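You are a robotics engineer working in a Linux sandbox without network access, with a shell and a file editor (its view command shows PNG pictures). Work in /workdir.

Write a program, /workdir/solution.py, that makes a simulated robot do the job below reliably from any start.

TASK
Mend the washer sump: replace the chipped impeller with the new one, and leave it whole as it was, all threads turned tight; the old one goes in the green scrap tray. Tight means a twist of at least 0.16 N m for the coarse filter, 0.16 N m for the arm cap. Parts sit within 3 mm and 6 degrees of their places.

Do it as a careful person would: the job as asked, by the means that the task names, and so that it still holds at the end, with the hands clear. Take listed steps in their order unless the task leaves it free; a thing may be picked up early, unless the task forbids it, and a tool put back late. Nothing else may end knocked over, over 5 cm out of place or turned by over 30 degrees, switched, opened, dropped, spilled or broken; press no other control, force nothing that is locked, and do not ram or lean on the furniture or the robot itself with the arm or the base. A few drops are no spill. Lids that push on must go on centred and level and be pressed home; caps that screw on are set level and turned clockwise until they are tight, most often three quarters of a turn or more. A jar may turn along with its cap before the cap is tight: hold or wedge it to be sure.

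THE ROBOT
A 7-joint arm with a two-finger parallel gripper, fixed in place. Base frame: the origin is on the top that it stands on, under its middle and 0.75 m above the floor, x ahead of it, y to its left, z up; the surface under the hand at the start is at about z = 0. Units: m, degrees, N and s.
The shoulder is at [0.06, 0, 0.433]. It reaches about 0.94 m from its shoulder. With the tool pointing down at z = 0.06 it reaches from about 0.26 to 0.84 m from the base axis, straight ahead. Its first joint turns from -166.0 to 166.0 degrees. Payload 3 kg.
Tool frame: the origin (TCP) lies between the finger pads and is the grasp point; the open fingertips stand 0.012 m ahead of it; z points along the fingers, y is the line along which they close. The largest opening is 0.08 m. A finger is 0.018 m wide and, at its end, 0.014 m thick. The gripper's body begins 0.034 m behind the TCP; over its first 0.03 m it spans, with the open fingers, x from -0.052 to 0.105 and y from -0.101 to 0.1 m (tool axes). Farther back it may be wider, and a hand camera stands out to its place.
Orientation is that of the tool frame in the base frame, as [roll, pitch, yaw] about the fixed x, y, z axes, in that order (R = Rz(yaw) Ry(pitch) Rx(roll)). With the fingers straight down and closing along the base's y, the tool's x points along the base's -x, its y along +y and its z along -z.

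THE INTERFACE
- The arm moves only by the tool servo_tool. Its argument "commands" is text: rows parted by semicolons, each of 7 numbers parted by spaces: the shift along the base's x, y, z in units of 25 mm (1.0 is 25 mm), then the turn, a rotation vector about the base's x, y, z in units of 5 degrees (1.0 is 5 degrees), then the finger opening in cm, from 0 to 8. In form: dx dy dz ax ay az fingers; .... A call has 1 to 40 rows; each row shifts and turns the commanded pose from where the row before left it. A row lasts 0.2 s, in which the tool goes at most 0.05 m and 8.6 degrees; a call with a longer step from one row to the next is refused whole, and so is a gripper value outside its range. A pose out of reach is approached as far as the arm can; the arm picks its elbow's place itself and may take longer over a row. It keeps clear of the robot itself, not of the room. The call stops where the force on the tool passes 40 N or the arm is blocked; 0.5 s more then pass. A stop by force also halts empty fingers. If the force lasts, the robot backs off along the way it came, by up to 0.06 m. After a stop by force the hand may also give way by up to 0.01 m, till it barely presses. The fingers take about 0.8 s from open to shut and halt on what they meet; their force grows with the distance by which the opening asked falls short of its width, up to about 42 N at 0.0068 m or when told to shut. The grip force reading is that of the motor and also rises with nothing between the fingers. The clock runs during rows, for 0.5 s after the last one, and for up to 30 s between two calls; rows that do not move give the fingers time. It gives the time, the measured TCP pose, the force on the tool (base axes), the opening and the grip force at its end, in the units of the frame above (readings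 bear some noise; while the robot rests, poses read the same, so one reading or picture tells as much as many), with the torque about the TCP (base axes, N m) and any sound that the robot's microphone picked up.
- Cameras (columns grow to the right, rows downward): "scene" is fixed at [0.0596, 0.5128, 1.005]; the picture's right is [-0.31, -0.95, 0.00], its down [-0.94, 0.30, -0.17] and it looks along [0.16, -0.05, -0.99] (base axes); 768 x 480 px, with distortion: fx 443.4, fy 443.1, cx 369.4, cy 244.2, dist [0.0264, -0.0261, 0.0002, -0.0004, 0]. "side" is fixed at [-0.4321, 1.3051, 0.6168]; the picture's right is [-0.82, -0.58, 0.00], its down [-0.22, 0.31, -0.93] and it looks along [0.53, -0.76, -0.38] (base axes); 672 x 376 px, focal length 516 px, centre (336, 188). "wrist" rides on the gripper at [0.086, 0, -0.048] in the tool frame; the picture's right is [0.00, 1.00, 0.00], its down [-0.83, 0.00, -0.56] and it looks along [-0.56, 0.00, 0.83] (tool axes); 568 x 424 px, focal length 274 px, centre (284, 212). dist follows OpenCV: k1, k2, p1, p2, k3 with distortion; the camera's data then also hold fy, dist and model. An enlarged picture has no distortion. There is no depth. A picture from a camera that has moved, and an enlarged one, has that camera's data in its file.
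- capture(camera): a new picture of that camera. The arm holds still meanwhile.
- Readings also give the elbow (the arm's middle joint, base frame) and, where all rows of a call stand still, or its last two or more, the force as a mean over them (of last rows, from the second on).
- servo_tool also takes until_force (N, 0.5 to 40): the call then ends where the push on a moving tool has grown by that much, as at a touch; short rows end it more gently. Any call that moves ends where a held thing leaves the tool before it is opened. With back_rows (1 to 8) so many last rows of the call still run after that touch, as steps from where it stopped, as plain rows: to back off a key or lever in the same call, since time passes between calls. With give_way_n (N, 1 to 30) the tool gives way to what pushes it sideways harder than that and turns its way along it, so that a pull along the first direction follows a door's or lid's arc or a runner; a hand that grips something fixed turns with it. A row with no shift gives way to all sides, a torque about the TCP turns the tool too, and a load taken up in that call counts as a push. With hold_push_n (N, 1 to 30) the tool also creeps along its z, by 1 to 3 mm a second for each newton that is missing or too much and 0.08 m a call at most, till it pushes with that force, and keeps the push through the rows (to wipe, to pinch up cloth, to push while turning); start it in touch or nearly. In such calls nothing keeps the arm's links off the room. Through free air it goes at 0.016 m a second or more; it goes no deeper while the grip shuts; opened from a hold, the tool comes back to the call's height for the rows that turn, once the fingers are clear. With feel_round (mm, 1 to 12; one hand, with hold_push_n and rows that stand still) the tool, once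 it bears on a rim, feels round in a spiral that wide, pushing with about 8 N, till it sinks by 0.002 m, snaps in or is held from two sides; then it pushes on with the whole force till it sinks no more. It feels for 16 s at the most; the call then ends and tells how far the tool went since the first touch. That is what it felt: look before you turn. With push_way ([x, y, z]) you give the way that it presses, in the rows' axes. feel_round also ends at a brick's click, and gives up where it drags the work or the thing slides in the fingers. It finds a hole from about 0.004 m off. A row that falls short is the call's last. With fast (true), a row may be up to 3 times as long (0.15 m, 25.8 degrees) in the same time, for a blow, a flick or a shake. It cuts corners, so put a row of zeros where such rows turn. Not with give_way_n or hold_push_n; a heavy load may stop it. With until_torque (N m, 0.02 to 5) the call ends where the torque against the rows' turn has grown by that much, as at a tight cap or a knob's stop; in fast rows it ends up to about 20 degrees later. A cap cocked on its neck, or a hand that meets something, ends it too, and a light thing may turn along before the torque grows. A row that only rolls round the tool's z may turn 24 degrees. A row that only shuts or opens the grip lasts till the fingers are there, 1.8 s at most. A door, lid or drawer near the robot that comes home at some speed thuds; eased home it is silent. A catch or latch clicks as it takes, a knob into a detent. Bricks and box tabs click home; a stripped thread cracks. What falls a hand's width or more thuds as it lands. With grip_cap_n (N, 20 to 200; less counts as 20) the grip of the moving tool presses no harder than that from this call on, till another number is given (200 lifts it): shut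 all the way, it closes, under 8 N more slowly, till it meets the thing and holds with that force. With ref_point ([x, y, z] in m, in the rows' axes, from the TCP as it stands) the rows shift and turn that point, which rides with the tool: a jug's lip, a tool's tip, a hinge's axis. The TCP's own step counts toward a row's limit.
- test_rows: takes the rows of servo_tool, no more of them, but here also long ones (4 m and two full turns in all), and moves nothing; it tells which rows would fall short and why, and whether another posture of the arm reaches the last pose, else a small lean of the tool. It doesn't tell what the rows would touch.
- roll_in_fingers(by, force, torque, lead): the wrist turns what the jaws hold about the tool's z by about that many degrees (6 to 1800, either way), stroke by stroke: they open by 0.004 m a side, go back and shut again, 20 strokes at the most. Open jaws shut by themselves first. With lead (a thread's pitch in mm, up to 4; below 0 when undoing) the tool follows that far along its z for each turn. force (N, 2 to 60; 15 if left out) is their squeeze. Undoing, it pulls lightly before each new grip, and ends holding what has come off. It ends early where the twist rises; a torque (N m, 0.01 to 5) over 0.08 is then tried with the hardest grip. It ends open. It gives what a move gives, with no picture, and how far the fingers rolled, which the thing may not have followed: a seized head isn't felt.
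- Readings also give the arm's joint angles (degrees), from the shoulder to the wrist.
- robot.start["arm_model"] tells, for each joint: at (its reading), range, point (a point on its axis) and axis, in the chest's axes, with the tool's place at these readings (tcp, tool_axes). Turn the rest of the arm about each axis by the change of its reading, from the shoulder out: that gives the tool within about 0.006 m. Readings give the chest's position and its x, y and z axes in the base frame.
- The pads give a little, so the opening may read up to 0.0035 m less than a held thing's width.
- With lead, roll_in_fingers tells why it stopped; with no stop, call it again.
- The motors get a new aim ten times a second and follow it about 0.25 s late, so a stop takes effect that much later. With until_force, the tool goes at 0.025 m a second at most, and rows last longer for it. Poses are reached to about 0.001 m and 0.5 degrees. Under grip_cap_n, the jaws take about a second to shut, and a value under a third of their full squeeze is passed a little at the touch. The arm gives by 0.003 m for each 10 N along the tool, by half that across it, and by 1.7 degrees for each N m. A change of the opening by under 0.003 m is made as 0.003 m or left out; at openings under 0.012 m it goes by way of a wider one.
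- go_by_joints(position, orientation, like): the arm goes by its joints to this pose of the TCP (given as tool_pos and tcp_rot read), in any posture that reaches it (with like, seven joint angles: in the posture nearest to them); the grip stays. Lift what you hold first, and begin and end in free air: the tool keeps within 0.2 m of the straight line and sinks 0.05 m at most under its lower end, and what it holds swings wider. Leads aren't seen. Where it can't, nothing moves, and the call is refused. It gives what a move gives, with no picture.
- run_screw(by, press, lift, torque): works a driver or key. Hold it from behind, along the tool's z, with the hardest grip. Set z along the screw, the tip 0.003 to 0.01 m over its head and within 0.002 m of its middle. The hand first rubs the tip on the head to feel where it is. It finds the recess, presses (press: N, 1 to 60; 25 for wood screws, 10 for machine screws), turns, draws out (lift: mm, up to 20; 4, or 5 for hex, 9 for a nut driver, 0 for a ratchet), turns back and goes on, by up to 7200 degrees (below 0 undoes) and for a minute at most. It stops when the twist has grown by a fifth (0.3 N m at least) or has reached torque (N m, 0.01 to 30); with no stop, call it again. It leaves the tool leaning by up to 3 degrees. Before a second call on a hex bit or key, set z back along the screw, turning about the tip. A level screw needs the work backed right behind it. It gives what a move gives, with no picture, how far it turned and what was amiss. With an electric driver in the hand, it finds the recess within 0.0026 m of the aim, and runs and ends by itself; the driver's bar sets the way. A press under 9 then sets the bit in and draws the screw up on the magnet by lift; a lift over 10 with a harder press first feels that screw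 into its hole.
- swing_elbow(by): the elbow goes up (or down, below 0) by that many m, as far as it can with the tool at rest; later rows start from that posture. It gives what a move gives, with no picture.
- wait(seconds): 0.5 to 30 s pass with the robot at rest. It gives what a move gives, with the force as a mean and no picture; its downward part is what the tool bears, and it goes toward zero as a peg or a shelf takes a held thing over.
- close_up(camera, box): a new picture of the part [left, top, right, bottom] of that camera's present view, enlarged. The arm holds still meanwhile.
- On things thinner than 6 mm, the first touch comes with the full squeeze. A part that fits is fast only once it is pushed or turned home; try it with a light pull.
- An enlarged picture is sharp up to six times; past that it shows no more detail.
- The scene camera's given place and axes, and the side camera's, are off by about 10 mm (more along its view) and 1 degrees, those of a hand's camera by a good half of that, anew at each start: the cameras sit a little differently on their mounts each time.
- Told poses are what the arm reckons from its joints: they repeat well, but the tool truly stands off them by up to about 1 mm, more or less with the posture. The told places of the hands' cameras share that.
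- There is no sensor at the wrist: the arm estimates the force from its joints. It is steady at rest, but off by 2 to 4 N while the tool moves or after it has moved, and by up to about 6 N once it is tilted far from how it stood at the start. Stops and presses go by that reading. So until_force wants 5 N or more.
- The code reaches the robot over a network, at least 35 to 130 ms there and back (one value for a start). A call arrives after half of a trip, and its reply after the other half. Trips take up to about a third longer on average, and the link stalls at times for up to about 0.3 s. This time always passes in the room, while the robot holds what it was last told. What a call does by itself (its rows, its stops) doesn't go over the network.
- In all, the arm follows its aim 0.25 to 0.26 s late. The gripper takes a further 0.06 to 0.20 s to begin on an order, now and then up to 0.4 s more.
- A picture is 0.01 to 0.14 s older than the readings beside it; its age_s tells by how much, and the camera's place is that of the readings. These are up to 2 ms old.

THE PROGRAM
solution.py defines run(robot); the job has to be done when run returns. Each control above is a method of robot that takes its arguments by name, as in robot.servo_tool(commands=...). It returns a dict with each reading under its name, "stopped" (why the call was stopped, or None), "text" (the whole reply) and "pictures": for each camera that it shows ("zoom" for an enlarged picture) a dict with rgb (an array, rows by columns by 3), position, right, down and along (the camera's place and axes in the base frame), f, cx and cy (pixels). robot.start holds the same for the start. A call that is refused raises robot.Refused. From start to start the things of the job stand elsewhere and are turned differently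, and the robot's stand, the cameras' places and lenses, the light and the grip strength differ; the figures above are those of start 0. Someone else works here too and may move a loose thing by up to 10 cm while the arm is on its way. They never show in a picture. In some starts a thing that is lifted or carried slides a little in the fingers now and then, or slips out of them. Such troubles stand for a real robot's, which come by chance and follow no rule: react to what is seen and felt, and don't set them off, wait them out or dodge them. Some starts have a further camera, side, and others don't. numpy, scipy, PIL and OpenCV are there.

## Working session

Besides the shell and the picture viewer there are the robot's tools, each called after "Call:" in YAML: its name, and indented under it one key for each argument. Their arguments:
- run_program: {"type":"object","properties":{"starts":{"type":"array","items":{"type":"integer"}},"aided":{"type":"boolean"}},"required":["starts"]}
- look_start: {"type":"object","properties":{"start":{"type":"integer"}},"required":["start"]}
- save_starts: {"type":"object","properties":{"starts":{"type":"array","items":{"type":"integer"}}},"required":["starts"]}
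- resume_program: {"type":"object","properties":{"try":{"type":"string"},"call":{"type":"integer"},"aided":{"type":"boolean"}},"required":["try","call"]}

Start 0 reads:
t: 0.0
tool_pos: [0.07, 0.4122, 0.3991]
tcp_rot: [179.9, 0.0, 180.0]
ft_force: [0.0, 0.0, 0.0]
ft_torque: [0.0, 0.0, 0.0]
gripper_width: 0.0801
gripper_force: 0.0
joint angles: [66.7, -22.9, 21.1, 146.0, 9.8, 55.8, 80.8]
elbow: [0.0119, -0.0362, 0.754]
chest position: [-0.0001, 0.0001, 0.433]
chest axes: [[1.0, 0.0004, 0.0], [-0.0004, 1.0, 0.0], [0.0, 0.0, 1.0]]
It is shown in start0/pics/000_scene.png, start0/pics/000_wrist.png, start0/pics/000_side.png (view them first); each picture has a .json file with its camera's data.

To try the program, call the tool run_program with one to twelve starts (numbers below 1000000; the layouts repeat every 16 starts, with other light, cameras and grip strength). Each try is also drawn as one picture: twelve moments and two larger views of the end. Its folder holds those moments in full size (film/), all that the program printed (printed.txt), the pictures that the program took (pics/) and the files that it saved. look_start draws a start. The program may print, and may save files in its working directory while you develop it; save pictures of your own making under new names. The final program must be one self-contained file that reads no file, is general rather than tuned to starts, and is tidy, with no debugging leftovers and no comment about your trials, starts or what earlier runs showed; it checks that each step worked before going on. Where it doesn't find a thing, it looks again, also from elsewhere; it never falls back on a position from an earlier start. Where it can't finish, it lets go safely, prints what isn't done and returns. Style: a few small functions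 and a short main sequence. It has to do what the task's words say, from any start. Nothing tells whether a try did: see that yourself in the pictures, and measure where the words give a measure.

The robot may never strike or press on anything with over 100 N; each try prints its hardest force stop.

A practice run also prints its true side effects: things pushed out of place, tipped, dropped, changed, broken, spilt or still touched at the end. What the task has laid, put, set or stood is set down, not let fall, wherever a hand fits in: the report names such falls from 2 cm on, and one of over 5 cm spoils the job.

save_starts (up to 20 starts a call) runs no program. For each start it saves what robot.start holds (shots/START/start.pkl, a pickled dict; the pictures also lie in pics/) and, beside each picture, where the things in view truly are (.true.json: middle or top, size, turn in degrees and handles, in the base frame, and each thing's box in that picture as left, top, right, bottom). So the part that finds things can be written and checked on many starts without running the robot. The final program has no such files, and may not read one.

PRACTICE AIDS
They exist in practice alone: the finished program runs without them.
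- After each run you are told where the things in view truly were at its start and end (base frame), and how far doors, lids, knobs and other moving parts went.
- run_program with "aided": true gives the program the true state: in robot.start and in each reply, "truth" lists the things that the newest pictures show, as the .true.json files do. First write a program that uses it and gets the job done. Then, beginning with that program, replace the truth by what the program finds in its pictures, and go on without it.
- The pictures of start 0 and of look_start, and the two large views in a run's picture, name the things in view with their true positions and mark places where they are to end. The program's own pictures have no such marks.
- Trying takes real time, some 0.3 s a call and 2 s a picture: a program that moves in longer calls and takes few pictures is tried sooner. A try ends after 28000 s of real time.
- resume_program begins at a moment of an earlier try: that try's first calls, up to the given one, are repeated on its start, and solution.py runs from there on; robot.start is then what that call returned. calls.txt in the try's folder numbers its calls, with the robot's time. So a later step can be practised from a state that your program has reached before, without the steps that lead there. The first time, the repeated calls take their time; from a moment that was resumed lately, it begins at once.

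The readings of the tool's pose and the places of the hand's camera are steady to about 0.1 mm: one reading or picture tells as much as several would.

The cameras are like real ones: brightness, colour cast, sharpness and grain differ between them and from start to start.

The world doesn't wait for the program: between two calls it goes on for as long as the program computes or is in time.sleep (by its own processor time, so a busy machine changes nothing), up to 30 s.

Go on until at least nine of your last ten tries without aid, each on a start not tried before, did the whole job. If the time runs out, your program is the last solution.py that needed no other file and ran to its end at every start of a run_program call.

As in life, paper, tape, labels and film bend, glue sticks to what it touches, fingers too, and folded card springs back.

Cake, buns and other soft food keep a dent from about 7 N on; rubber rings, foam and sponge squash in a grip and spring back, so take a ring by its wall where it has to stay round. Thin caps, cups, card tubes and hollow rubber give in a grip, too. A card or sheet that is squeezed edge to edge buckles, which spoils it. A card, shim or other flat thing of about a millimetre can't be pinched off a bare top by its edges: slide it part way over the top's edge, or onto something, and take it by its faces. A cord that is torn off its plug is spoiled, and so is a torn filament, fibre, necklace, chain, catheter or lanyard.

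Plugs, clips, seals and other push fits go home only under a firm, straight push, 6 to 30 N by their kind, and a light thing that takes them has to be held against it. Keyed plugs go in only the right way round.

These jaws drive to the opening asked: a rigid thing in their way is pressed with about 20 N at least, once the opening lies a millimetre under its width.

```bash
cd /workdir; ls -laR . | head -50; cat start0/pics/*.json; nproc; free -g; python3 -V; pip list 2>/dev/null | head -50
```

```text
.:
total 16
drwxr-xr-x  4 agent agent 4096 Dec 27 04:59 .
drwxr-xr-x 22 root  root  4096 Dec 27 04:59 ..
drwxr-xr-x  2 agent agent 4096 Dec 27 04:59 pics
drwxr-xr-x  3 agent agent 4096 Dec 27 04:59 start0

./pics:
total 8
drwxr-xr-x 2 agent agent 4096 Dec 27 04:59 .
drwxr-xr-x 4 agent agent 4096 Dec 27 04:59 ..

./start0:
total 12
drwxr-xr-x 3 agent agent 4096 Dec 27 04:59 .
drwxr-xr-x 4 agent agent 4096 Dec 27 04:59 ..
drwxr-xr-x 2 agent agent 4096 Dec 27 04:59 pics

./start0/pics:
total 1268
drwxr-xr-x 2 agent agent   4096 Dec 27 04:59 .
drwxr-xr-x 3 agent agent   4096 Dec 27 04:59 ..
-rw-r--r-- 1 agent agent    277 Jan  1  1970 000_scene.json
-rw-r--r-- 1 agent agent 579651 Jan  1  1970 000_scene.png
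-rw-r--r-- 1 agent agent    200 Jan  1  1970 000_side.json
-rw-r--r-- 1 agent agent 392480 Jan  1  1970 000_side.png
-rw-r--r-- 1 agent agent    197 Jan  1  1970 000_wrist.json
-rw-r--r-- 1 agent agent 300793 Jan  1  1970 000_wrist.png
{"position": [0.0596, 0.5128, 1.005], "right": [-0.3053, -0.9523, 0.0], "down": [-0.9382, 0.3007, -0.1714], "along": [0.1632, -0.0523, -0.9852], "f": 443.4, "cx": 369.4, "cy": 244.2, "fy": 443.1, "dist": [0.0264, -0.0261, 0.0002, -0.0004, 0], "model": "radial", "age_s": 0.047}{"position": [-0.4321, 1.3051, 0.6168], "right": [-0.8164, -0.5775, 0.0], "down": [-0.2181, 0.3083, -0.9259], "along": [0.5348, -0.7559, -0.3777], "f": 516.5, "cx": 336.0, "cy": 188.0, "age_s": 0.074}{"position": [-0.0156, 0.4129, 0.4478], "right": [0.0006, 1.0, 0.0003], "down": [0.8273, -0.0007, 0.5616], "along": [0.5616, -0.0001, -0.8274], "f": 273.9, "cx": 284.0, "cy": 212.0, "age_s": 0.039}2
               total        used        free      shared  buff/cache   available
Mem:               3           0           3           0           0           3
Swap:              0           0           0
Python 3.13.15
```

View /workdir/start0/pics/000_scene.png

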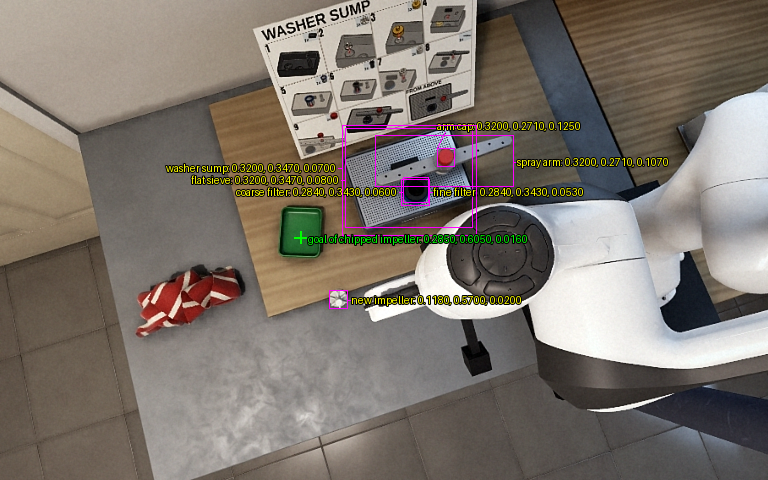

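View /workdir/start0/pics/000_wrist.png

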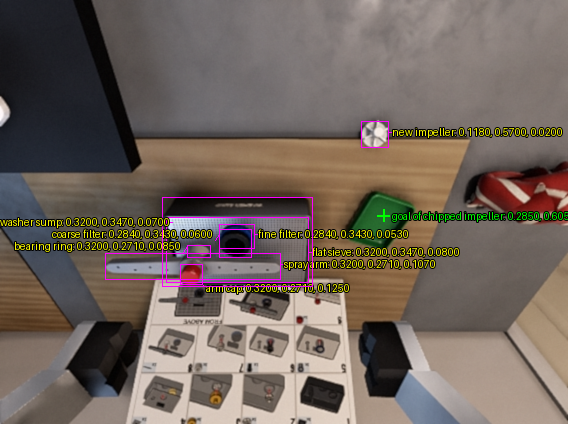

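View /workdir/start0/pics/000_side.png

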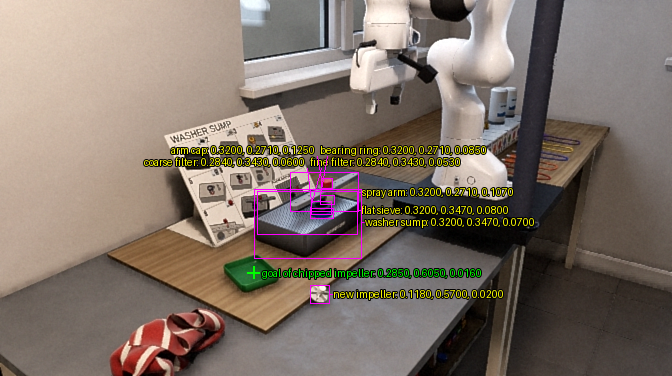

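Call:
save_starts:
  starts: [0,1,2,3,4,5,6,7,8,9,10,11,12,13,14,15]

```text
shots/0: start.pkl, pics/000_scene.true.json, pics/000_wrist.true.json, pics/000_side.true.json
shots/1: start.pkl, pics/000_scene.true.json, pics/000_wrist.true.json, pics/000_side.true.json
shots/2: start.pkl, pics/000_scene.true.json, pics/000_wrist.true.json, pics/000_side.true.json
shots/3: start.pkl, pics/000_scene.true.json, pics/000_wrist.true.json, pics/000_side.true.json
shots/4: start.pkl, pics/000_scene.true.json, pics/000_wrist.true.json, pics/000_side.true.json
shots/5: start.pkl, pics/000_scene.true.json, pics/000_wrist.true.json, pics/000_side.true.json
shots/6: start.pkl, pics/000_scene.true.json, pics/000_wrist.true.json, pics/000_side.true.json
shots/7: start.pkl, pics/000_scene.true.json, pics/000_wrist.true.json, pics/000_side.true.json
shots/8: start.pkl, pics/000_scene.true.json, pics/000_wrist.true.json, pics/000_side.true.json
shots/9: start.pkl, pics/000_scene.true.json, pics/000_wrist.true.json, pics/000_side.true.json
shots/10: start.pkl, pics/000_scene.true.json, pics/000_wrist.true.json, pics/000_side.true.json
shots/11: start.pkl, pics/000_scene.true.json, pics/000_wrist.true.json, pics/000_side.true.json
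shots/12: start.pkl, pics/000_scene.true.json, pics/000_wrist.true.json, pics/000_side.true.json
shots/13: start.pkl, pics/000_scene.true.json, pics/000_wrist.true.json, pics/000_side.true.json
shots/14: start.pkl, pics/000_scene.true.json, pics/000_wrist.true.json, pics/000_side.true.json
shots/15: start.pkl, pics/000_scene.true.json, pics/000_wrist.true.json, pics/000_side.true.json
```

```bash
cd /workdir; ls -R shots | head -40; cat shots/0/pics/*scene.true.json; python3 -c "
import pickle
d=pickle.load(open('shots/0/start.pkl','rb'))
for k,v in d.items():
    if k!='pictures': print(k,':',v)
for k,v in d['pictures'].items(): print(k,{a:(b if a!='rgb' else b.shape) for a,b in v.items()})
"
```

```text
shots:
0
1
10
11
12
13
14
15
2
3
4
5
6
7
8
9

shots/0:
pics
start.pkl

shots/0/pics:
000_scene.json
000_scene.png
000_scene.true.json
000_side.json
000_side.png
000_side.true.json
000_wrist.json
000_wrist.png
000_wrist.true.json

shots/1:
pics
start.pkl

shots/1/pics:
000_scene.json
000_scene.png
{"time_s": 0.0, "things": [{"name": "new impeller", "centre": [0.118, 0.57, 0.02], "size": [0.04, 0.04, 0.025], "yaw": -70.0, "tilt": 28, "foot_top_z": [-0.004, 0.043], "box": [329, 290, 347, 308]}, {"name": "flat sieve", "centre": [0.32, 0.347, 0.08], "size": [0.237, 0.158, 0.024], "yaw": -90.0, "tilt": 0, "foot_top_z": [0.068, 0.092], "box": [345, 128, 472, 227]}, {"name": "fine filter", "centre": [0.284, 0.343, 0.053], "size": [0.058, 0.058, 0.058], "yaw": -90.0, "tilt": 0, "foot_top_z": [0.024, 0.082], "box": [401, 179, 429, 205]}, {"name": "bearing ring", "centre": [0.32, 0.271, 0.085], "size": [0.038, 0.038, 0.026], "yaw": -90.0, "tilt": 0, "foot_top_z": [0.072, 0.098]}, {"name": "spray arm", "centre": [0.32, 0.271, 0.107], "size": [0.296, 0.048, 0.017], "yaw": -90.0, "tilt":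 0, "foot_top_z": [0.098, 0.115], "box": [375, 135, 513, 186]}, {"name": "coarse filter", "centre": [0.284, 0.343, 0.06], "size": [0.052, 0.052, 0.071], "yaw": -90.0, "tilt": 0, "foot_top_z": [0.024, 0.095], "box": [403, 177, 428, 202]}, {"name": "arm cap", "centre": [0.32, 0.271, 0.125], "size": [0.032, 0.032, 0.018], "yaw": -90.0, "tilt": 0, "foot_top_z": [0.116, 0.134], "box": [437, 148, 454, 166]}, {"name": "scrap tray", "top": [0.285, 0.605, 0.016], "size": [0.104, 0.084], "yaw": 160.0}, {"name": "washer sump", "centre": [0.32, 0.347, 0.07], "size": [0.25, 0.17, 0.116], "yaw": -90.0, "tilt": 0, "foot_top_z": [0.012, 0.128], "box": [342, 125, 476, 235]}]}stopped : None
text : t: 0.0
tool_pos: [0.07, 0.4122, 0.3991]
tcp_rot: [179.9, 0.0, 180.0]
ft_force: [0.0, 0.0, 0.0]
ft_torque: [0.0, 0.0, 0.0]
gripper_width: 0.0801
gripper_force: 0.0
joint angles: [66.7, -22.9, 21.1, 146.0, 9.8, 55.8, 80.8]
elbow: [0.0119, -0.0362, 0.754]
chest position: [-0.0001, 0.0001, 0.433]
chest axes: [[1.0, 0.0004, 0.0], [-0.0004, 1.0, 0.0], [0.0, 0.0, 1.0]]
t : 0.0
tool_pos : [0.07, 0.4122, 0.3991]
tcp_rot : [179.9, 0.0, 180.0]
ft_force : [0.0, 0.0, 0.0]
ft_torque : [0.0, 0.0, 0.0]
gripper_width : 0.0801
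gripper_force : 0.0
joint angles : [66.7, -22.9, 21.1, 146.0, 9.8, 55.8, 80.8]
elbow : [0.0119, -0.0362, 0.754]
chest position : [-0.0001, 0.0001, 0.433]
chest axes : [[1.0, 0.0004, 0.0], [-0.0004, 1.0, 0.0], [0.0, 0.0, 1.0]]
arm_model : {'at': [66.73, -22.87, 21.13, 145.97, 9.79, 55.81, 80.79], 'range': [[-164.0, 164.0], [-99.0, 99.0], [-164.0, 164.0], [6.0, 174.0], [-164.0, 164.0], [-33.0, 179.0], [-209.0, 119.0]], 'point': [[0.06, 0.0, 0.0], [0.06, 0.0, 0.0], [0.0115, -0.1128, 0.2912], [0.0122, -0.0359, 0.3211], [0.0563, 0.3252, 0.1731], [0.0563, 0.3252, 0.1731], [0.0703, 0.4122, 0.0663]], 'axis': [[0.0, 0.0, 1.0], [-0.9187, 0.3951, 0.0], [-0.1535, -0.357, 0.9214], [-0.9881, 0.0634, -0.1401], [0.1319, 0.8175, -0.5607], [-0.9872, 0.1598, 0.0007], [-0.0004, 0.0017, -1.0]], 'slides': [False, False, False, False, False, False, False], 'tcp': [0.0703, 0.4124, -0.0337], 'tool_axes': [[-1.0, -0.0003, 0.0004], [-0.0003, 1.0, 0.0017], [-0.0004, 0.0017, -1.0]]}
scene {'position': array([0.0596, 0.5128, 1.005 ]), 'right': array([-0.3053, -0.9523,  0.    ]), 'down': array([-0.9382,  0.3007, -0.1714]), 'along': array([ 0.1632, -0.0523, -0.9852]), 'f': 443.4, 'cx': 369.4, 'cy': 244.2, 'fy': 443.1, 'dist': array([ 0.0264, -0.0261,  0.0002, -0.0004,  0.    ]), 'model': 'radial', 'age_s': 0.047, 'rgb': (480, 768, 3)}
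wrist {'position': array([-0.0156,  0.4129,  0.4478]), 'right': array([6.e-04, 1.e+00, 3.e-04]), 'down': array([ 8.273e-01, -7.000e-04,  5.616e-01]), 'along': array([ 5.616e-01, -1.000e-04, -8.274e-01]), 'f': 273.9, 'cx': 284.0, 'cy': 212.0, 'age_s': 0.039, 'rgb': (424, 568, 3)}
side {'position': array([-0.4321,  1.3051,  0.6168]), 'right': array([-0.8164, -0.5775,  0.    ]), 'down': array([-0.2181,  0.3083, -0.9259]), 'along': array([ 0.5348, -0.7559, -0.3777]), 'f': 516.5, 'cx': 336.0, 'cy': 188.0, 'age_s': 0.074, 'rgb': (376, 672, 3)}
```

```bash
cd /workdir; python3 -c "
import json,pickle
for s in range(16):
    d=pickle.load(open(f'shots/{s}/start.pkl','rb'))
    print('==',s,d['tool_pos'],d['tcp_rot'],d['joint angles'],d['arm_model']['point'][0],d['chest position'],list(d['pictures']), d['pictures']['scene']['position'],d['pictures']['scene']['rgb'].shape,d['pictures']['wrist']['rgb'].shape,d['pictures']['wrist']['f'])
    seen={}
    for c in ['scene','wrist','side']:
        try: t=json.load(open(f'shots/{s}/pics/000_{c}.true.json'))
        except: continue
        for x in t['things']: seen[x['name']]=x
    for n,x in seen.items(): print('   ',n,x.get('centre',x.get('top')),x['size'],x['yaw'],x.get('tilt'),x.get('foot_top_z'))
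"
python3 -c "
from PIL import Image
for c,(w,h) in dict(scene=(512,320),wrist=(426,318),side=(512,286)).items():
    M=Image.new('RGB',(w*4,h*4))
    for s in range(16):
        try: M.paste(Image.open(f'shots/{s}/pics/000_{c}.png').resize((w,h)),((s%4)*w,(s//4)*h))
        except Exception as e: print(e)
    M.save(f'pics/all_{c}.png')
"
```

```text
== 0 [0.07, 0.4122, 0.3991] [179.9, 0.0, 180.0] [66.7, -22.9, 21.1, 146.0, 9.8, 55.8, 80.8] [0.06, 0.0, 0.0] [-0.0001, 0.0001, 0.433] ['scene', 'wrist', 'side'] [0.0596 0.5128 1.005 ] (480, 768, 3) (424, 568, 3) 273.9
    new impeller [0.118, 0.57, 0.02] [0.04, 0.04, 0.025] -70.0 28 [-0.004, 0.043]
    flat sieve [0.32, 0.347, 0.08] [0.237, 0.158, 0.024] -90.0 0 [0.068, 0.092]
    fine filter [0.284, 0.343, 0.053] [0.058, 0.058, 0.058] -90.0 0 [0.024, 0.082]
    bearing ring [0.32, 0.271, 0.085] [0.038, 0.038, 0.026] -90.0 0 [0.072, 0.098]
    spray arm [0.32, 0.271, 0.107] [0.296, 0.048, 0.017] -90.0 0 [0.098, 0.115]
    coarse filter [0.284, 0.343, 0.06] [0.052, 0.052, 0.071] -90.0 0 [0.024, 0.095]
    arm cap [0.32, 0.271, 0.125] [0.032, 0.032, 0.018] -90.0 0 [0.116, 0.134]
    scrap tray [0.285, 0.605, 0.016] [0.104, 0.084] 160.0 None None
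    washer sump [0.32, 0.347, 0.07] [0.25, 0.17, 0.116] -90.0 0 [0.012, 0.128]
== 1 [0.4764, 0.0912, 0.3621] [180.0, 0.0, -179.9] [10.9, -15.6, 1.5, 146.6, 0.5, 48.9, 11.9] [0.06, 0.0, 0.0] [-0.0, 0.0001, 0.4329] ['scene', 'wrist', 'side'] [0.0424 0.0922 0.9453] (480, 768, 3) (424, 568, 3) 273.9
    new impeller [0.226, 0.419, 0.025] [0.04, 0.04, 0.025] 60.0 0 [0.012, 0.037]
    flat sieve [0.32, 0.247, 0.08] [0.237, 0.158, 0.024] -90.0 0 [0.068, 0.092]
    fine filter [0.284, 0.243, 0.053] [0.058, 0.058, 0.058] -90.0 0 [0.024, 0.082]
    bearing ring [0.32, 0.171, 0.085] [0.038, 0.038, 0.026] -90.0 0 [0.072, 0.098]
    spray arm [0.32, 0.171, 0.107] [0.296, 0.048, 0.017] -90.0 0 [0.098, 0.115]
    coarse filter [0.284, 0.243, 0.06] [0.052, 0.052, 0.071] -90.0 0 [0.024, 0.095]
    arm cap [0.32, 0.171, 0.125] [0.032, 0.032, 0.018] -90.0 0 [0.116, 0.134]
    scrap tray [0.345, 0.497, 0.016] [0.104, 0.084] -90.0 None None
    leaflet [0.547, 0.247, 0.145] [0.42, 0.193, 0.265] -90.0 0 [0.012, 0.277]
    washer sump [0.32, 0.247, 0.07] [0.25, 0.17, 0.116] -90.0 0 [0.012, 0.128]
    dishwasher sump board [0.39, 0.247, 0.006] [0.76, 0.52, 0.012] -90.0 0 [0.0, 0.012]
== 2 [0.4207, 0.2481, 0.3876] [-180.0, 0.0, 179.8] [33.0, -15.9, 1.5, 142.9, 0.5, 53.0, 34.3] [0.06, 0.0, 0.0] [-0.0, 0.0001, 0.4331] ['scene', 'wrist', 'side'] [0.5117 0.1191 0.9912] (480, 768, 3) (424, 568, 3) 273.9
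    new impeller [0.535, 0.306, 0.025] [0.04, 0.04, 0.025] 15.0 0 [0.012, 0.037]
    flat sieve [0.472, 0.019, 0.08] [0.237, 0.158, 0.024] -135.0 0 [0.068, 0.092]
    fine filter [0.443, 0.042, 0.053] [0.058, 0.058, 0.058] -135.0 0 [0.024, 0.082]
    bearing ring [0.418, -0.035, 0.085] [0.038, 0.038, 0.026] -135.0 0 [0.072, 0.098]
    spray arm [0.418, -0.035, 0.107] [0.296, 0.048, 0.017] -135.0 0 [0.098, 0.115]
    coarse filter [0.443, 0.042, 0.06] [0.052, 0.052, 0.071] -135.0 0 [0.024, 0.095]
    arm cap [0.418, -0.035, 0.125] [0.032, 0.032, 0.018] -135.0 0 [0.116, 0.134]
    scrap tray [0.652, 0.196, 0.016] [0.104, 0.084] 16.0 None None
    washer sump [0.472, 0.019, 0.07] [0.25, 0.17, 0.116] -135.0 0 [0.012, 0.128]
    green scrap tray [0.652, 0.196, 0.023] [0.11, 0.09, 0.022] 16.0 0 [0.012, 0.034]
== 3 [0.4634, 0.0127, 0.3423] [180.0, 0.0, -180.0] [0.5, -17.5, 1.3, 152.0, 0.5, 45.5, 1.4] [0.06, 0.0, 0.0] [-0.0001, -0.0001, 0.4329] ['scene', 'wrist', 'side'] [0.363  0.4301 0.918 ] (480, 768, 3) (424, 568, 3) 273.9
    new impeller [0.514, 0.228, 0.025] [0.04, 0.04, 0.025] 162.0 0 [0.012, 0.037]
    flat sieve [0.472, 0.019, 0.08] [0.237, 0.158, 0.024] -135.0 0 [0.068, 0.092]
    fine filter [0.443, 0.042, 0.053] [0.058, 0.058, 0.058] -135.0 0 [0.024, 0.082]
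    bearing ring [0.418, -0.035, 0.085] [0.038, 0.038, 0.026] -135.0 0 [0.072, 0.098]
    spray arm [0.418, -0.035, 0.107] [0.296, 0.048, 0.017] -135.0 0 [0.098, 0.115]
    coarse filter [0.443, 0.042, 0.06] [0.052, 0.052, 0.071] -135.0 0 [0.024, 0.095]
    arm cap [0.418, -0.035, 0.125] [0.032, 0.032, 0.018] -135.0 0 [0.116, 0.134]
    scrap tray [0.666, 0.178, 0.016] [0.104, 0.084] -135.0 None None
    washer sump [0.472, 0.019, 0.07] [0.25, 0.17, 0.116] -135.0 0 [0.012, 0.128]
    leaflet [0.632, -0.141, 0.145] [0.42, 0.193, 0.265] -135.0 0 [0.012, 0.277]
    dishwasher sump board [0.521, -0.031, 0.006] [0.76, 0.52, 0.012] -135.0 0 [0.0, 0.012]
    green scrap tray [0.666, 0.178, 0.023] [0.11, 0.09, 0.022] -135.0 0 [0.012, 0.034]
== 4 [0.4841, 0.0316, 0.4101] [-180.0, -0.1, 179.9] [2.2, -19.8, 2.0, 142.9, 0.8, 56.9, 3.7] [0.06, 0.0, 0.0] [0.0001, -0.0001, 0.4332] ['scene', 'wrist', 'side'] [0.1841 0.3315 0.9444] (480, 768, 3) (424, 568, 3) 273.9
    new impeller [0.465, 0.201, 0.025] [0.04, 0.04, 0.025] 105.0 0 [0.012, 0.037]
    flat sieve [0.472, 0.019, 0.08] [0.237, 0.158, 0.024] -135.0 0 [0.068, 0.092]
    fine filter [0.443, 0.042, 0.053] [0.058, 0.058, 0.058] -135.0 0 [0.024, 0.082]
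    bearing ring [0.418, -0.035, 0.085] [0.038, 0.038, 0.026] -135.0 0 [0.072, 0.098]
    spray arm [0.418, -0.035, 0.107] [0.296, 0.048, 0.017] -135.0 0 [0.098, 0.115]
    coarse filter [0.443, 0.042, 0.06] [0.052, 0.052, 0.071] -135.0 0 [0.024, 0.095]
    arm cap [0.418, -0.035, 0.125] [0.032, 0.032, 0.018] -135.0 0 [0.116, 0.134]
    scrap tray [0.666, 0.178, 0.016] [0.104, 0.084] -135.0 None None
    washer sump [0.472, 0.019, 0.07] [0.25, 0.17, 0.116] -135.0 0 [0.012, 0.128]
    leaflet [0.632, -0.141, 0.145] [0.42, 0.193, 0.265] -135.0 0 [0.012, 0.277]
    dishwasher sump board [0.521, -0.031, 0.006] [0.76, 0.52, 0.012] -135.0 0 [0.0, 0.012]
== 5 [-0.0572, 0.3915, 0.4051] [-179.9, 0.0, 180.0] [78.0, -25.2, 27.5, 145.8, 13.4, 57.7, 95.9] [0.06, 0.0, 0.0] [0.0001, 0.0001, 0.4329] ['scene', 'wrist', 'side'] [-0.1007  0.3724  0.9478] (480, 768, 3) (424, 568, 3) 273.9
    new impeller [0.19, 0.564, 0.025] [0.04, 0.04, 0.025] -112.0 0 [0.012, 0.037]
    flat sieve [0.32, 0.347, 0.08] [0.237, 0.158, 0.024] -90.0 0 [0.068, 0.092]
    fine filter [0.284, 0.343, 0.053] [0.058, 0.058, 0.058] -90.0 0 [0.024, 0.082]
    bearing ring [0.32, 0.271, 0.085] [0.038, 0.038, 0.026] -90.0 0 [0.072, 0.098]
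    spray arm [0.32, 0.271, 0.107] [0.296, 0.048, 0.017] -90.0 0 [0.098, 0.115]
    coarse filter [0.284, 0.343, 0.06] [0.052, 0.052, 0.071] -90.0 0 [0.024, 0.095]
    arm cap [0.32, 0.271, 0.125] [0.032, 0.032, 0.018] -90.0 0 [0.116, 0.134]
    scrap tray [0.302, 0.608, 0.016] [0.104, 0.084] 57.0 None None
== 6 [0.1772, 0.5097, 0.3679] [180.0, 0.0, 180.0] [76.5, 0.1, 0.5, 128.4, 0.0, 51.6, 77.0] [0.06, 0.0, 0.0] [-0.0001, 0.0001, 0.4329] ['scene', 'wrist', 'side'] [0.4397 0.4352 0.9543] (480, 768, 3) (424, 568, 3) 273.9
    new impeller [0.134, 0.553, 0.025] [0.04, 0.04, 0.025] -66.0 0 [0.012, 0.037]
    flat sieve [0.32, 0.347, 0.08] [0.237, 0.158, 0.024] -90.0 0 [0.068, 0.092]
    fine filter [0.284, 0.343, 0.053] [0.058, 0.058, 0.058] -90.0 0 [0.024, 0.082]
    bearing ring [0.32, 0.271, 0.085] [0.038, 0.038, 0.026] -90.0 0 [0.072, 0.098]
    spray arm [0.32, 0.271, 0.107] [0.296, 0.048, 0.017] -90.0 0 [0.098, 0.115]
    coarse filter [0.284, 0.343, 0.06] [0.052, 0.052, 0.071] -90.0 0 [0.024, 0.095]
    arm cap [0.32, 0.271, 0.125] [0.032, 0.032, 0.018] -90.0 0 [0.116, 0.134]
    scrap tray [0.345, 0.597, 0.016] [0.104, 0.084] -90.0 None None
    green scrap tray [0.345, 0.597, 0.023] [0.11, 0.09, 0.022] -90.0 0 [0.012, 0.034]
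    washer sump [0.32, 0.347, 0.07] [0.25, 0.17, 0.116] -90.0 0 [0.012, 0.128]
== 7 [0.4292, -0.0379, 0.3433] [-180.0, 0.1, 180.0] [-5.8, -23.8, 0.0, 157.4, 0.0, 46.3, -5.8] [0.06, 0.0, 0.0] [-0.0, 0.0, 0.433] ['scene', 'wrist', 'side'] [0.4847 0.4392 0.9195] (480, 768, 3) (424, 568, 3) 273.9
    new impeller [0.516, 0.25, 0.025] [0.04, 0.04, 0.025] -163.0 0 [0.012, 0.037]
    flat sieve [0.472, 0.019, 0.08] [0.237, 0.158, 0.024] -135.0 0 [0.068, 0.092]
    fine filter [0.443, 0.042, 0.053] [0.058, 0.058, 0.058] -135.0 0 [0.024, 0.082]
    bearing ring [0.418, -0.035, 0.085] [0.038, 0.038, 0.026] -135.0 0 [0.072, 0.098]
    spray arm [0.418, -0.035, 0.107] [0.296, 0.048, 0.017] -135.0 0 [0.098, 0.115]
    coarse filter [0.443, 0.042, 0.06] [0.052, 0.052, 0.071] -135.0 0 [0.024, 0.095]
    arm cap [0.418, -0.035, 0.125] [0.032, 0.032, 0.018] -135.0 0 [0.116, 0.134]
    scrap tray [0.666, 0.178, 0.016] [0.104, 0.084] -135.0 None None
    washer sump [0.472, 0.019, 0.07] [0.25, 0.17, 0.116] -135.0 0 [0.012, 0.128]
    leaflet [0.632, -0.141, 0.145] [0.42, 0.193, 0.265] -135.0 0 [0.012, 0.277]
    dishwasher sump board [0.521, -0.031, 0.006] [0.76, 0.52, 0.012] -135.0 0 [0.0, 0.012]
== 8 [0.4896, 0.0184, 0.4123] [-180.0, 0.0, -180.0] [0.6, -19.1, 1.7, 142.0, 0.7, 57.1, 1.9] [0.06, 0.0, 0.0] [0.0001, -0.0001, 0.433] ['scene', 'wrist', 'side'] [0.4547 0.2724 0.9966] (480, 768, 3) (424, 568, 3) 273.9
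    new impeller [0.436, 0.192, 0.025] [0.04, 0.04, 0.025] -79.0 0 [0.012, 0.037]
    flat sieve [0.472, 0.019, 0.08] [0.237, 0.158, 0.024] -135.0 0 [0.068, 0.092]
    fine filter [0.443, 0.042, 0.053] [0.058, 0.058, 0.058] -135.0 0 [0.024, 0.082]
    bearing ring [0.418, -0.035, 0.085] [0.038, 0.038, 0.026] -135.0 0 [0.072, 0.098]
    spray arm [0.418, -0.035, 0.107] [0.296, 0.048, 0.017] -135.0 0 [0.098, 0.115]
    coarse filter [0.443, 0.042, 0.06] [0.052, 0.052, 0.071] -135.0 0 [0.024, 0.095]
    arm cap [0.418, -0.035, 0.125] [0.032, 0.032, 0.018] -135.0 0 [0.116, 0.134]
    scrap tray [0.666, 0.178, 0.016] [0.104, 0.084] -135.0 None None
    washer sump [0.472, 0.019, 0.07] [0.25, 0.17, 0.116] -135.0 0 [0.012, 0.128]
    leaflet [0.632, -0.141, 0.145] [0.42, 0.193, 0.265] -135.0 0 [0.012, 0.277]
    dishwasher sump board [0.521, -0.031, 0.006] [0.76, 0.52, 0.012] -135.0 0 [0.0, 0.012]
== 9 [0.4889, -0.0718, 0.318] [-180.0, 0.0, 179.9] [23.6, -11.0, -33.6, 147.6, -9.2, 42.0, -2.6] [0.06, 0.0, 0.0] [0.0, 0.0001, 0.433] ['scene', 'wrist', 'side'] [0.2396 0.3002 0.9458] (480, 768, 3) (424, 568, 3) 273.9
    new impeller [0.373, 0.102, 0.025] [0.04, 0.04, 0.025] 14.0 0 [0.012, 0.037]
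    flat sieve [0.472, 0.019, 0.08] [0.237, 0.158, 0.024] -135.0 0 [0.068, 0.092]
    fine filter [0.443, 0.042, 0.053] [0.058, 0.058, 0.058] -135.0 0 [0.024, 0.082]
    bearing ring [0.418, -0.035, 0.085] [0.038, 0.038, 0.026] -135.0 0 [0.072, 0.098]
    spray arm [0.418, -0.035, 0.107] [0.296, 0.048, 0.017] -135.0 0 [0.098, 0.115]
    coarse filter [0.443, 0.042, 0.06] [0.052, 0.052, 0.071] -135.0 0 [0.024, 0.095]
    arm cap [0.418, -0.035, 0.125] [0.032, 0.032, 0.018] -135.0 0 [0.116, 0.134]
    scrap tray [0.666, 0.178, 0.016] [0.104, 0.084] -135.0 None None
    leaflet [0.632, -0.141, 0.145] [0.42, 0.193, 0.265] -135.0 0 [0.012, 0.277]
    washer sump [0.472, 0.019, 0.07] [0.25, 0.17, 0.116] -135.0 0 [0.012, 0.128]
    dishwasher sump board [0.521, -0.031, 0.006] [0.76, 0.52, 0.012] -135.0 0 [0.0, 0.012]
    green scrap tray [0.666, 0.178, 0.023] [0.11, 0.09, 0.022] -135.0 0 [0.012, 0.034]
== 10 [0.5003, 0.1762, 0.3457] [-179.9, -0.1, -179.9] [18.4, -5.8, 3.4, 139.0, 0.4, 46.8, 21.4] [0.06, 0.0, 0.0] [-0.0, 0.0001, 0.4331] ['scene', 'wrist', 'side'] [0.6296 0.0548 0.9583] (480, 768, 3) (424, 568, 3) 273.9
    new impeller [0.514, 0.309, 0.025] [0.04, 0.04, 0.025] 18.0 0 [0.012, 0.037]
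    flat sieve [0.472, 0.019, 0.08] [0.237, 0.158, 0.024] -135.0 0 [0.068, 0.092]
    fine filter [0.443, 0.042, 0.053] [0.058, 0.058, 0.058] -135.0 0 [0.024, 0.082]
    bearing ring [0.418, -0.035, 0.085] [0.038, 0.038, 0.026] -135.0 0 [0.072, 0.098]
    spray arm [0.418, -0.035, 0.107] [0.296, 0.048, 0.017] -135.0 0 [0.098, 0.115]
    coarse filter [0.443, 0.042, 0.06] [0.052, 0.052, 0.071] -135.0 0 [0.024, 0.095]
    arm cap [0.418, -0.035, 0.125] [0.032, 0.032, 0.018] -135.0 0 [0.116, 0.134]
    scrap tray [0.666, 0.178, 0.016] [0.104, 0.084] -135.0 None None
    washer sump [0.472, 0.019, 0.07] [0.25, 0.17, 0.116] -135.0 0 [0.012, 0.128]
    green scrap tray [0.666, 0.178, 0.023] [0.11, 0.09, 0.022] -135.0 0 [0.012, 0.034]
    dishwasher sump board [0.521, -0.031, 0.006] [0.76, 0.52, 0.012] -135.0 0 [0.0, 0.012]
    leaflet [0.632, -0.141, 0.145] [0.42, 0.193, 0.265] -135.0 0 [0.012, 0.277]
== 11 [0.4575, -0.0283, 0.3877] [180.0, 0.0, 180.0] [-4.2, -23.0, 0.2, 149.4, 0.1, 53.6, -4.1] [0.06, 0.0, 0.0] [0.0, -0.0001, 0.433] ['scene', 'wrist', 'side'] [0.1407 0.3108 0.9335] (480, 768, 3) (424, 568, 3) 273.9
    new impeller [0.535, 0.306, 0.025] [0.04, 0.04, 0.025] 67.0 0 [0.012, 0.037]
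    flat sieve [0.472, 0.019, 0.08] [0.237, 0.158, 0.024] -135.0 0 [0.068, 0.092]
    fine filter [0.443, 0.042, 0.053] [0.058, 0.058, 0.058] -135.0 0 [0.024, 0.082]
    bearing ring [0.418, -0.035, 0.085] [0.038, 0.038, 0.026] -135.0 0 [0.072, 0.098]
    spray arm [0.418, -0.035, 0.107] [0.296, 0.048, 0.017] -135.0 0 [0.098, 0.115]
    coarse filter [0.443, 0.042, 0.06] [0.052, 0.052, 0.071] -135.0 0 [0.024, 0.095]
    arm cap [0.418, -0.035, 0.125] [0.032, 0.032, 0.018] -135.0 0 [0.116, 0.134]
    scrap tray [0.666, 0.178, 0.016] [0.104, 0.084] -135.0 None None
    leaflet [0.632, -0.141, 0.145] [0.42, 0.193, 0.265] -135.0 0 [0.012, 0.277]
    washer sump [0.472, 0.019, 0.07] [0.25, 0.17, 0.116] -135.0 0 [0.012, 0.128]
    dishwasher sump board [0.521, -0.031, 0.006] [0.76, 0.52, 0.012] -135.0 0 [0.0, 0.012]
== 12 [0.4638, -0.1423, 0.3429] [-180.0, 0.0, -180.0] [9.8, -15.1, -29.5, 147.4, -10.2, 46.3, -11.7] [0.06, 0.0, 0.0] [-0.0, 0.0, 0.4332] ['scene', 'wrist', 'side'] [0.1278 0.1576 0.9031] (480, 768, 3) (424, 568, 3) 273.9
    new impeller [0.543, 0.189, 0.025] [0.04, 0.04, 0.025] 175.0 0 [0.012, 0.037]
    flat sieve [0.472, 0.019, 0.08] [0.237, 0.158, 0.024] -135.0 0 [0.068, 0.092]
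    fine filter [0.443, 0.042, 0.053] [0.058, 0.058, 0.058] -135.0 0 [0.024, 0.082]
    bearing ring [0.418, -0.035, 0.085] [0.038, 0.038, 0.026] -135.0 0 [0.072, 0.098]
    spray arm [0.418, -0.035, 0.107] [0.296, 0.048, 0.017] -135.0 0 [0.098, 0.115]
    coarse filter [0.443, 0.042, 0.06] [0.052, 0.052, 0.071] -135.0 0 [0.024, 0.095]
    arm cap [0.418, -0.035, 0.125] [0.032, 0.032, 0.018] -135.0 0 [0.116, 0.134]
    scrap tray [0.666, 0.178, 0.016] [0.104, 0.084] -135.0 None None
    leaflet [0.632, -0.141, 0.145] [0.42, 0.193, 0.265] -135.0 0 [0.012, 0.277]
    washer sump [0.472, 0.019, 0.07] [0.25, 0.17, 0.116] -135.0 0 [0.012, 0.128]
    dishwasher sump board [0.521, -0.031, 0.006] [0.76, 0.52, 0.012] -135.0 0 [0.0, 0.012]
== 13 [0.3773, 0.2741, 0.3796] [180.0, 0.0, 180.0] [39.3, -18.4, 1.5, 146.6, 0.6, 51.8, 40.4] [0.06, 0.0, 0.0] [-0.0, 0.0001, 0.4331] ['scene', 'wrist', 'side'] [0.4764 0.4421 0.9314] (480, 768, 3) (424, 568, 3) 273.9
    new impeller [0.458, 0.226, 0.025] [0.04, 0.04, 0.025] 101.0 0 [0.012, 0.037]
    flat sieve [0.472, 0.019, 0.08] [0.237, 0.158, 0.024] -135.0 0 [0.068, 0.092]
    fine filter [0.443, 0.042, 0.053] [0.058, 0.058, 0.058] -135.0 0 [0.024, 0.082]
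    bearing ring [0.418, -0.035, 0.085] [0.038, 0.038, 0.026] -135.0 0 [0.072, 0.098]
    spray arm [0.418, -0.035, 0.107] [0.296, 0.048, 0.017] -135.0 0 [0.098, 0.115]
    coarse filter [0.443, 0.042, 0.06] [0.052, 0.052, 0.071] -135.0 0 [0.024, 0.095]
    arm cap [0.418, -0.035, 0.125] [0.032, 0.032, 0.018] -135.0 0 [0.116, 0.134]
    scrap tray [0.666, 0.178, 0.016] [0.104, 0.084] -135.0 None None
    washer sump [0.472, 0.019, 0.07] [0.25, 0.17, 0.116] -135.0 0 [0.012, 0.128]
== 14 [0.4944, 0.2625, 0.3231] [-180.0, 0.0, -180.0] [30.8, 1.7, 0.4, 133.9, 0.0, 44.4, 31.2] [0.06, 0.0, 0.0] [-0.0001, 0.0, 0.4331] ['scene', 'wrist', 'side'] [0.0224 0.3031 0.9596] (480, 768, 3) (424, 568, 3) 273.9
    new impeller [0.167, 0.566, 0.025] [0.04, 0.04, 0.025] -18.0 0 [0.012, 0.037]
    flat sieve [0.32, 0.347, 0.08] [0.237, 0.158, 0.024] -90.0 0 [0.068, 0.092]
    fine filter [0.284, 0.343, 0.053] [0.058, 0.058, 0.058] -90.0 0 [0.024, 0.082]
    bearing ring [0.32, 0.271, 0.085] [0.038, 0.038, 0.026] -90.0 0 [0.072, 0.098]
    spray arm [0.32, 0.271, 0.107] [0.296, 0.048, 0.017] -90.0 0 [0.098, 0.115]
    coarse filter [0.284, 0.343, 0.06] [0.052, 0.052, 0.071] -90.0 0 [0.024, 0.095]
    arm cap [0.32, 0.271, 0.125] [0.032, 0.032, 0.018] -90.0 0 [0.116, 0.134]
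    scrap tray [0.345, 0.597, 0.016] [0.104, 0.084] -90.0 None None
    leaflet [0.547, 0.347, 0.145] [0.42, 0.193, 0.265] -90.0 0 [0.012, 0.277]
    dishwasher sump board [0.39, 0.347, 0.006] [0.76, 0.52, 0.012] -90.0 0 [0.0, 0.012]
    washer sump [0.32, 0.347, 0.07] [0.25, 0.17, 0.116] -90.0 0 [0.012, 0.128]
== 15 [0.4327, 0.2721, 0.3927] [-180.0, -0.1, 179.9] [33.9, -12.1, 2.1, 138.2, 0.6, 54.0, 35.7] [0.06, 0.0, 0.0] [0.0001, 0.0001, 0.433] ['scene', 'wrist', 'side'] [-0.0254  0.3753  0.9929] (480, 768, 3) (424, 568, 3) 273.9
    new impeller [0.12, 0.591, 0.021] [0.04, 0.04, 0.025] -65.0 32 [-0.004, 0.046]
    flat sieve [0.32, 0.347, 0.08] [0.237, 0.158, 0.024] -90.0 0 [0.068, 0.092]
    fine filter [0.284, 0.343, 0.053] [0.058, 0.058, 0.058] -90.0 0 [0.024, 0.082]
    bearing ring [0.32, 0.271, 0.085] [0.038, 0.038, 0.026] -90.0 0 [0.072, 0.098]
    spray arm [0.32, 0.271, 0.107] [0.296, 0.048, 0.017] -90.0 0 [0.098, 0.115]
    coarse filter [0.284, 0.343, 0.06] [0.052, 0.052, 0.071] -90.0 0 [0.024, 0.095]
    arm cap [0.32, 0.271, 0.125] [0.032, 0.032, 0.018] -90.0 0 [0.116, 0.134]
    scrap tray [0.31, 0.602, 0.016] [0.104, 0.084] -83.0 None None
    leaflet [0.547, 0.347, 0.145] [0.42, 0.193, 0.265] -90.0 0 [0.012, 0.277]
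    washer sump [0.32, 0.347, 0.07] [0.25, 0.17, 0.116] -90.0 0 [0.012, 0.128]
    dishwasher sump board [0.39, 0.347, 0.006] [0.76, 0.52, 0.012] -90.0 0 [0.0, 0.012]
```

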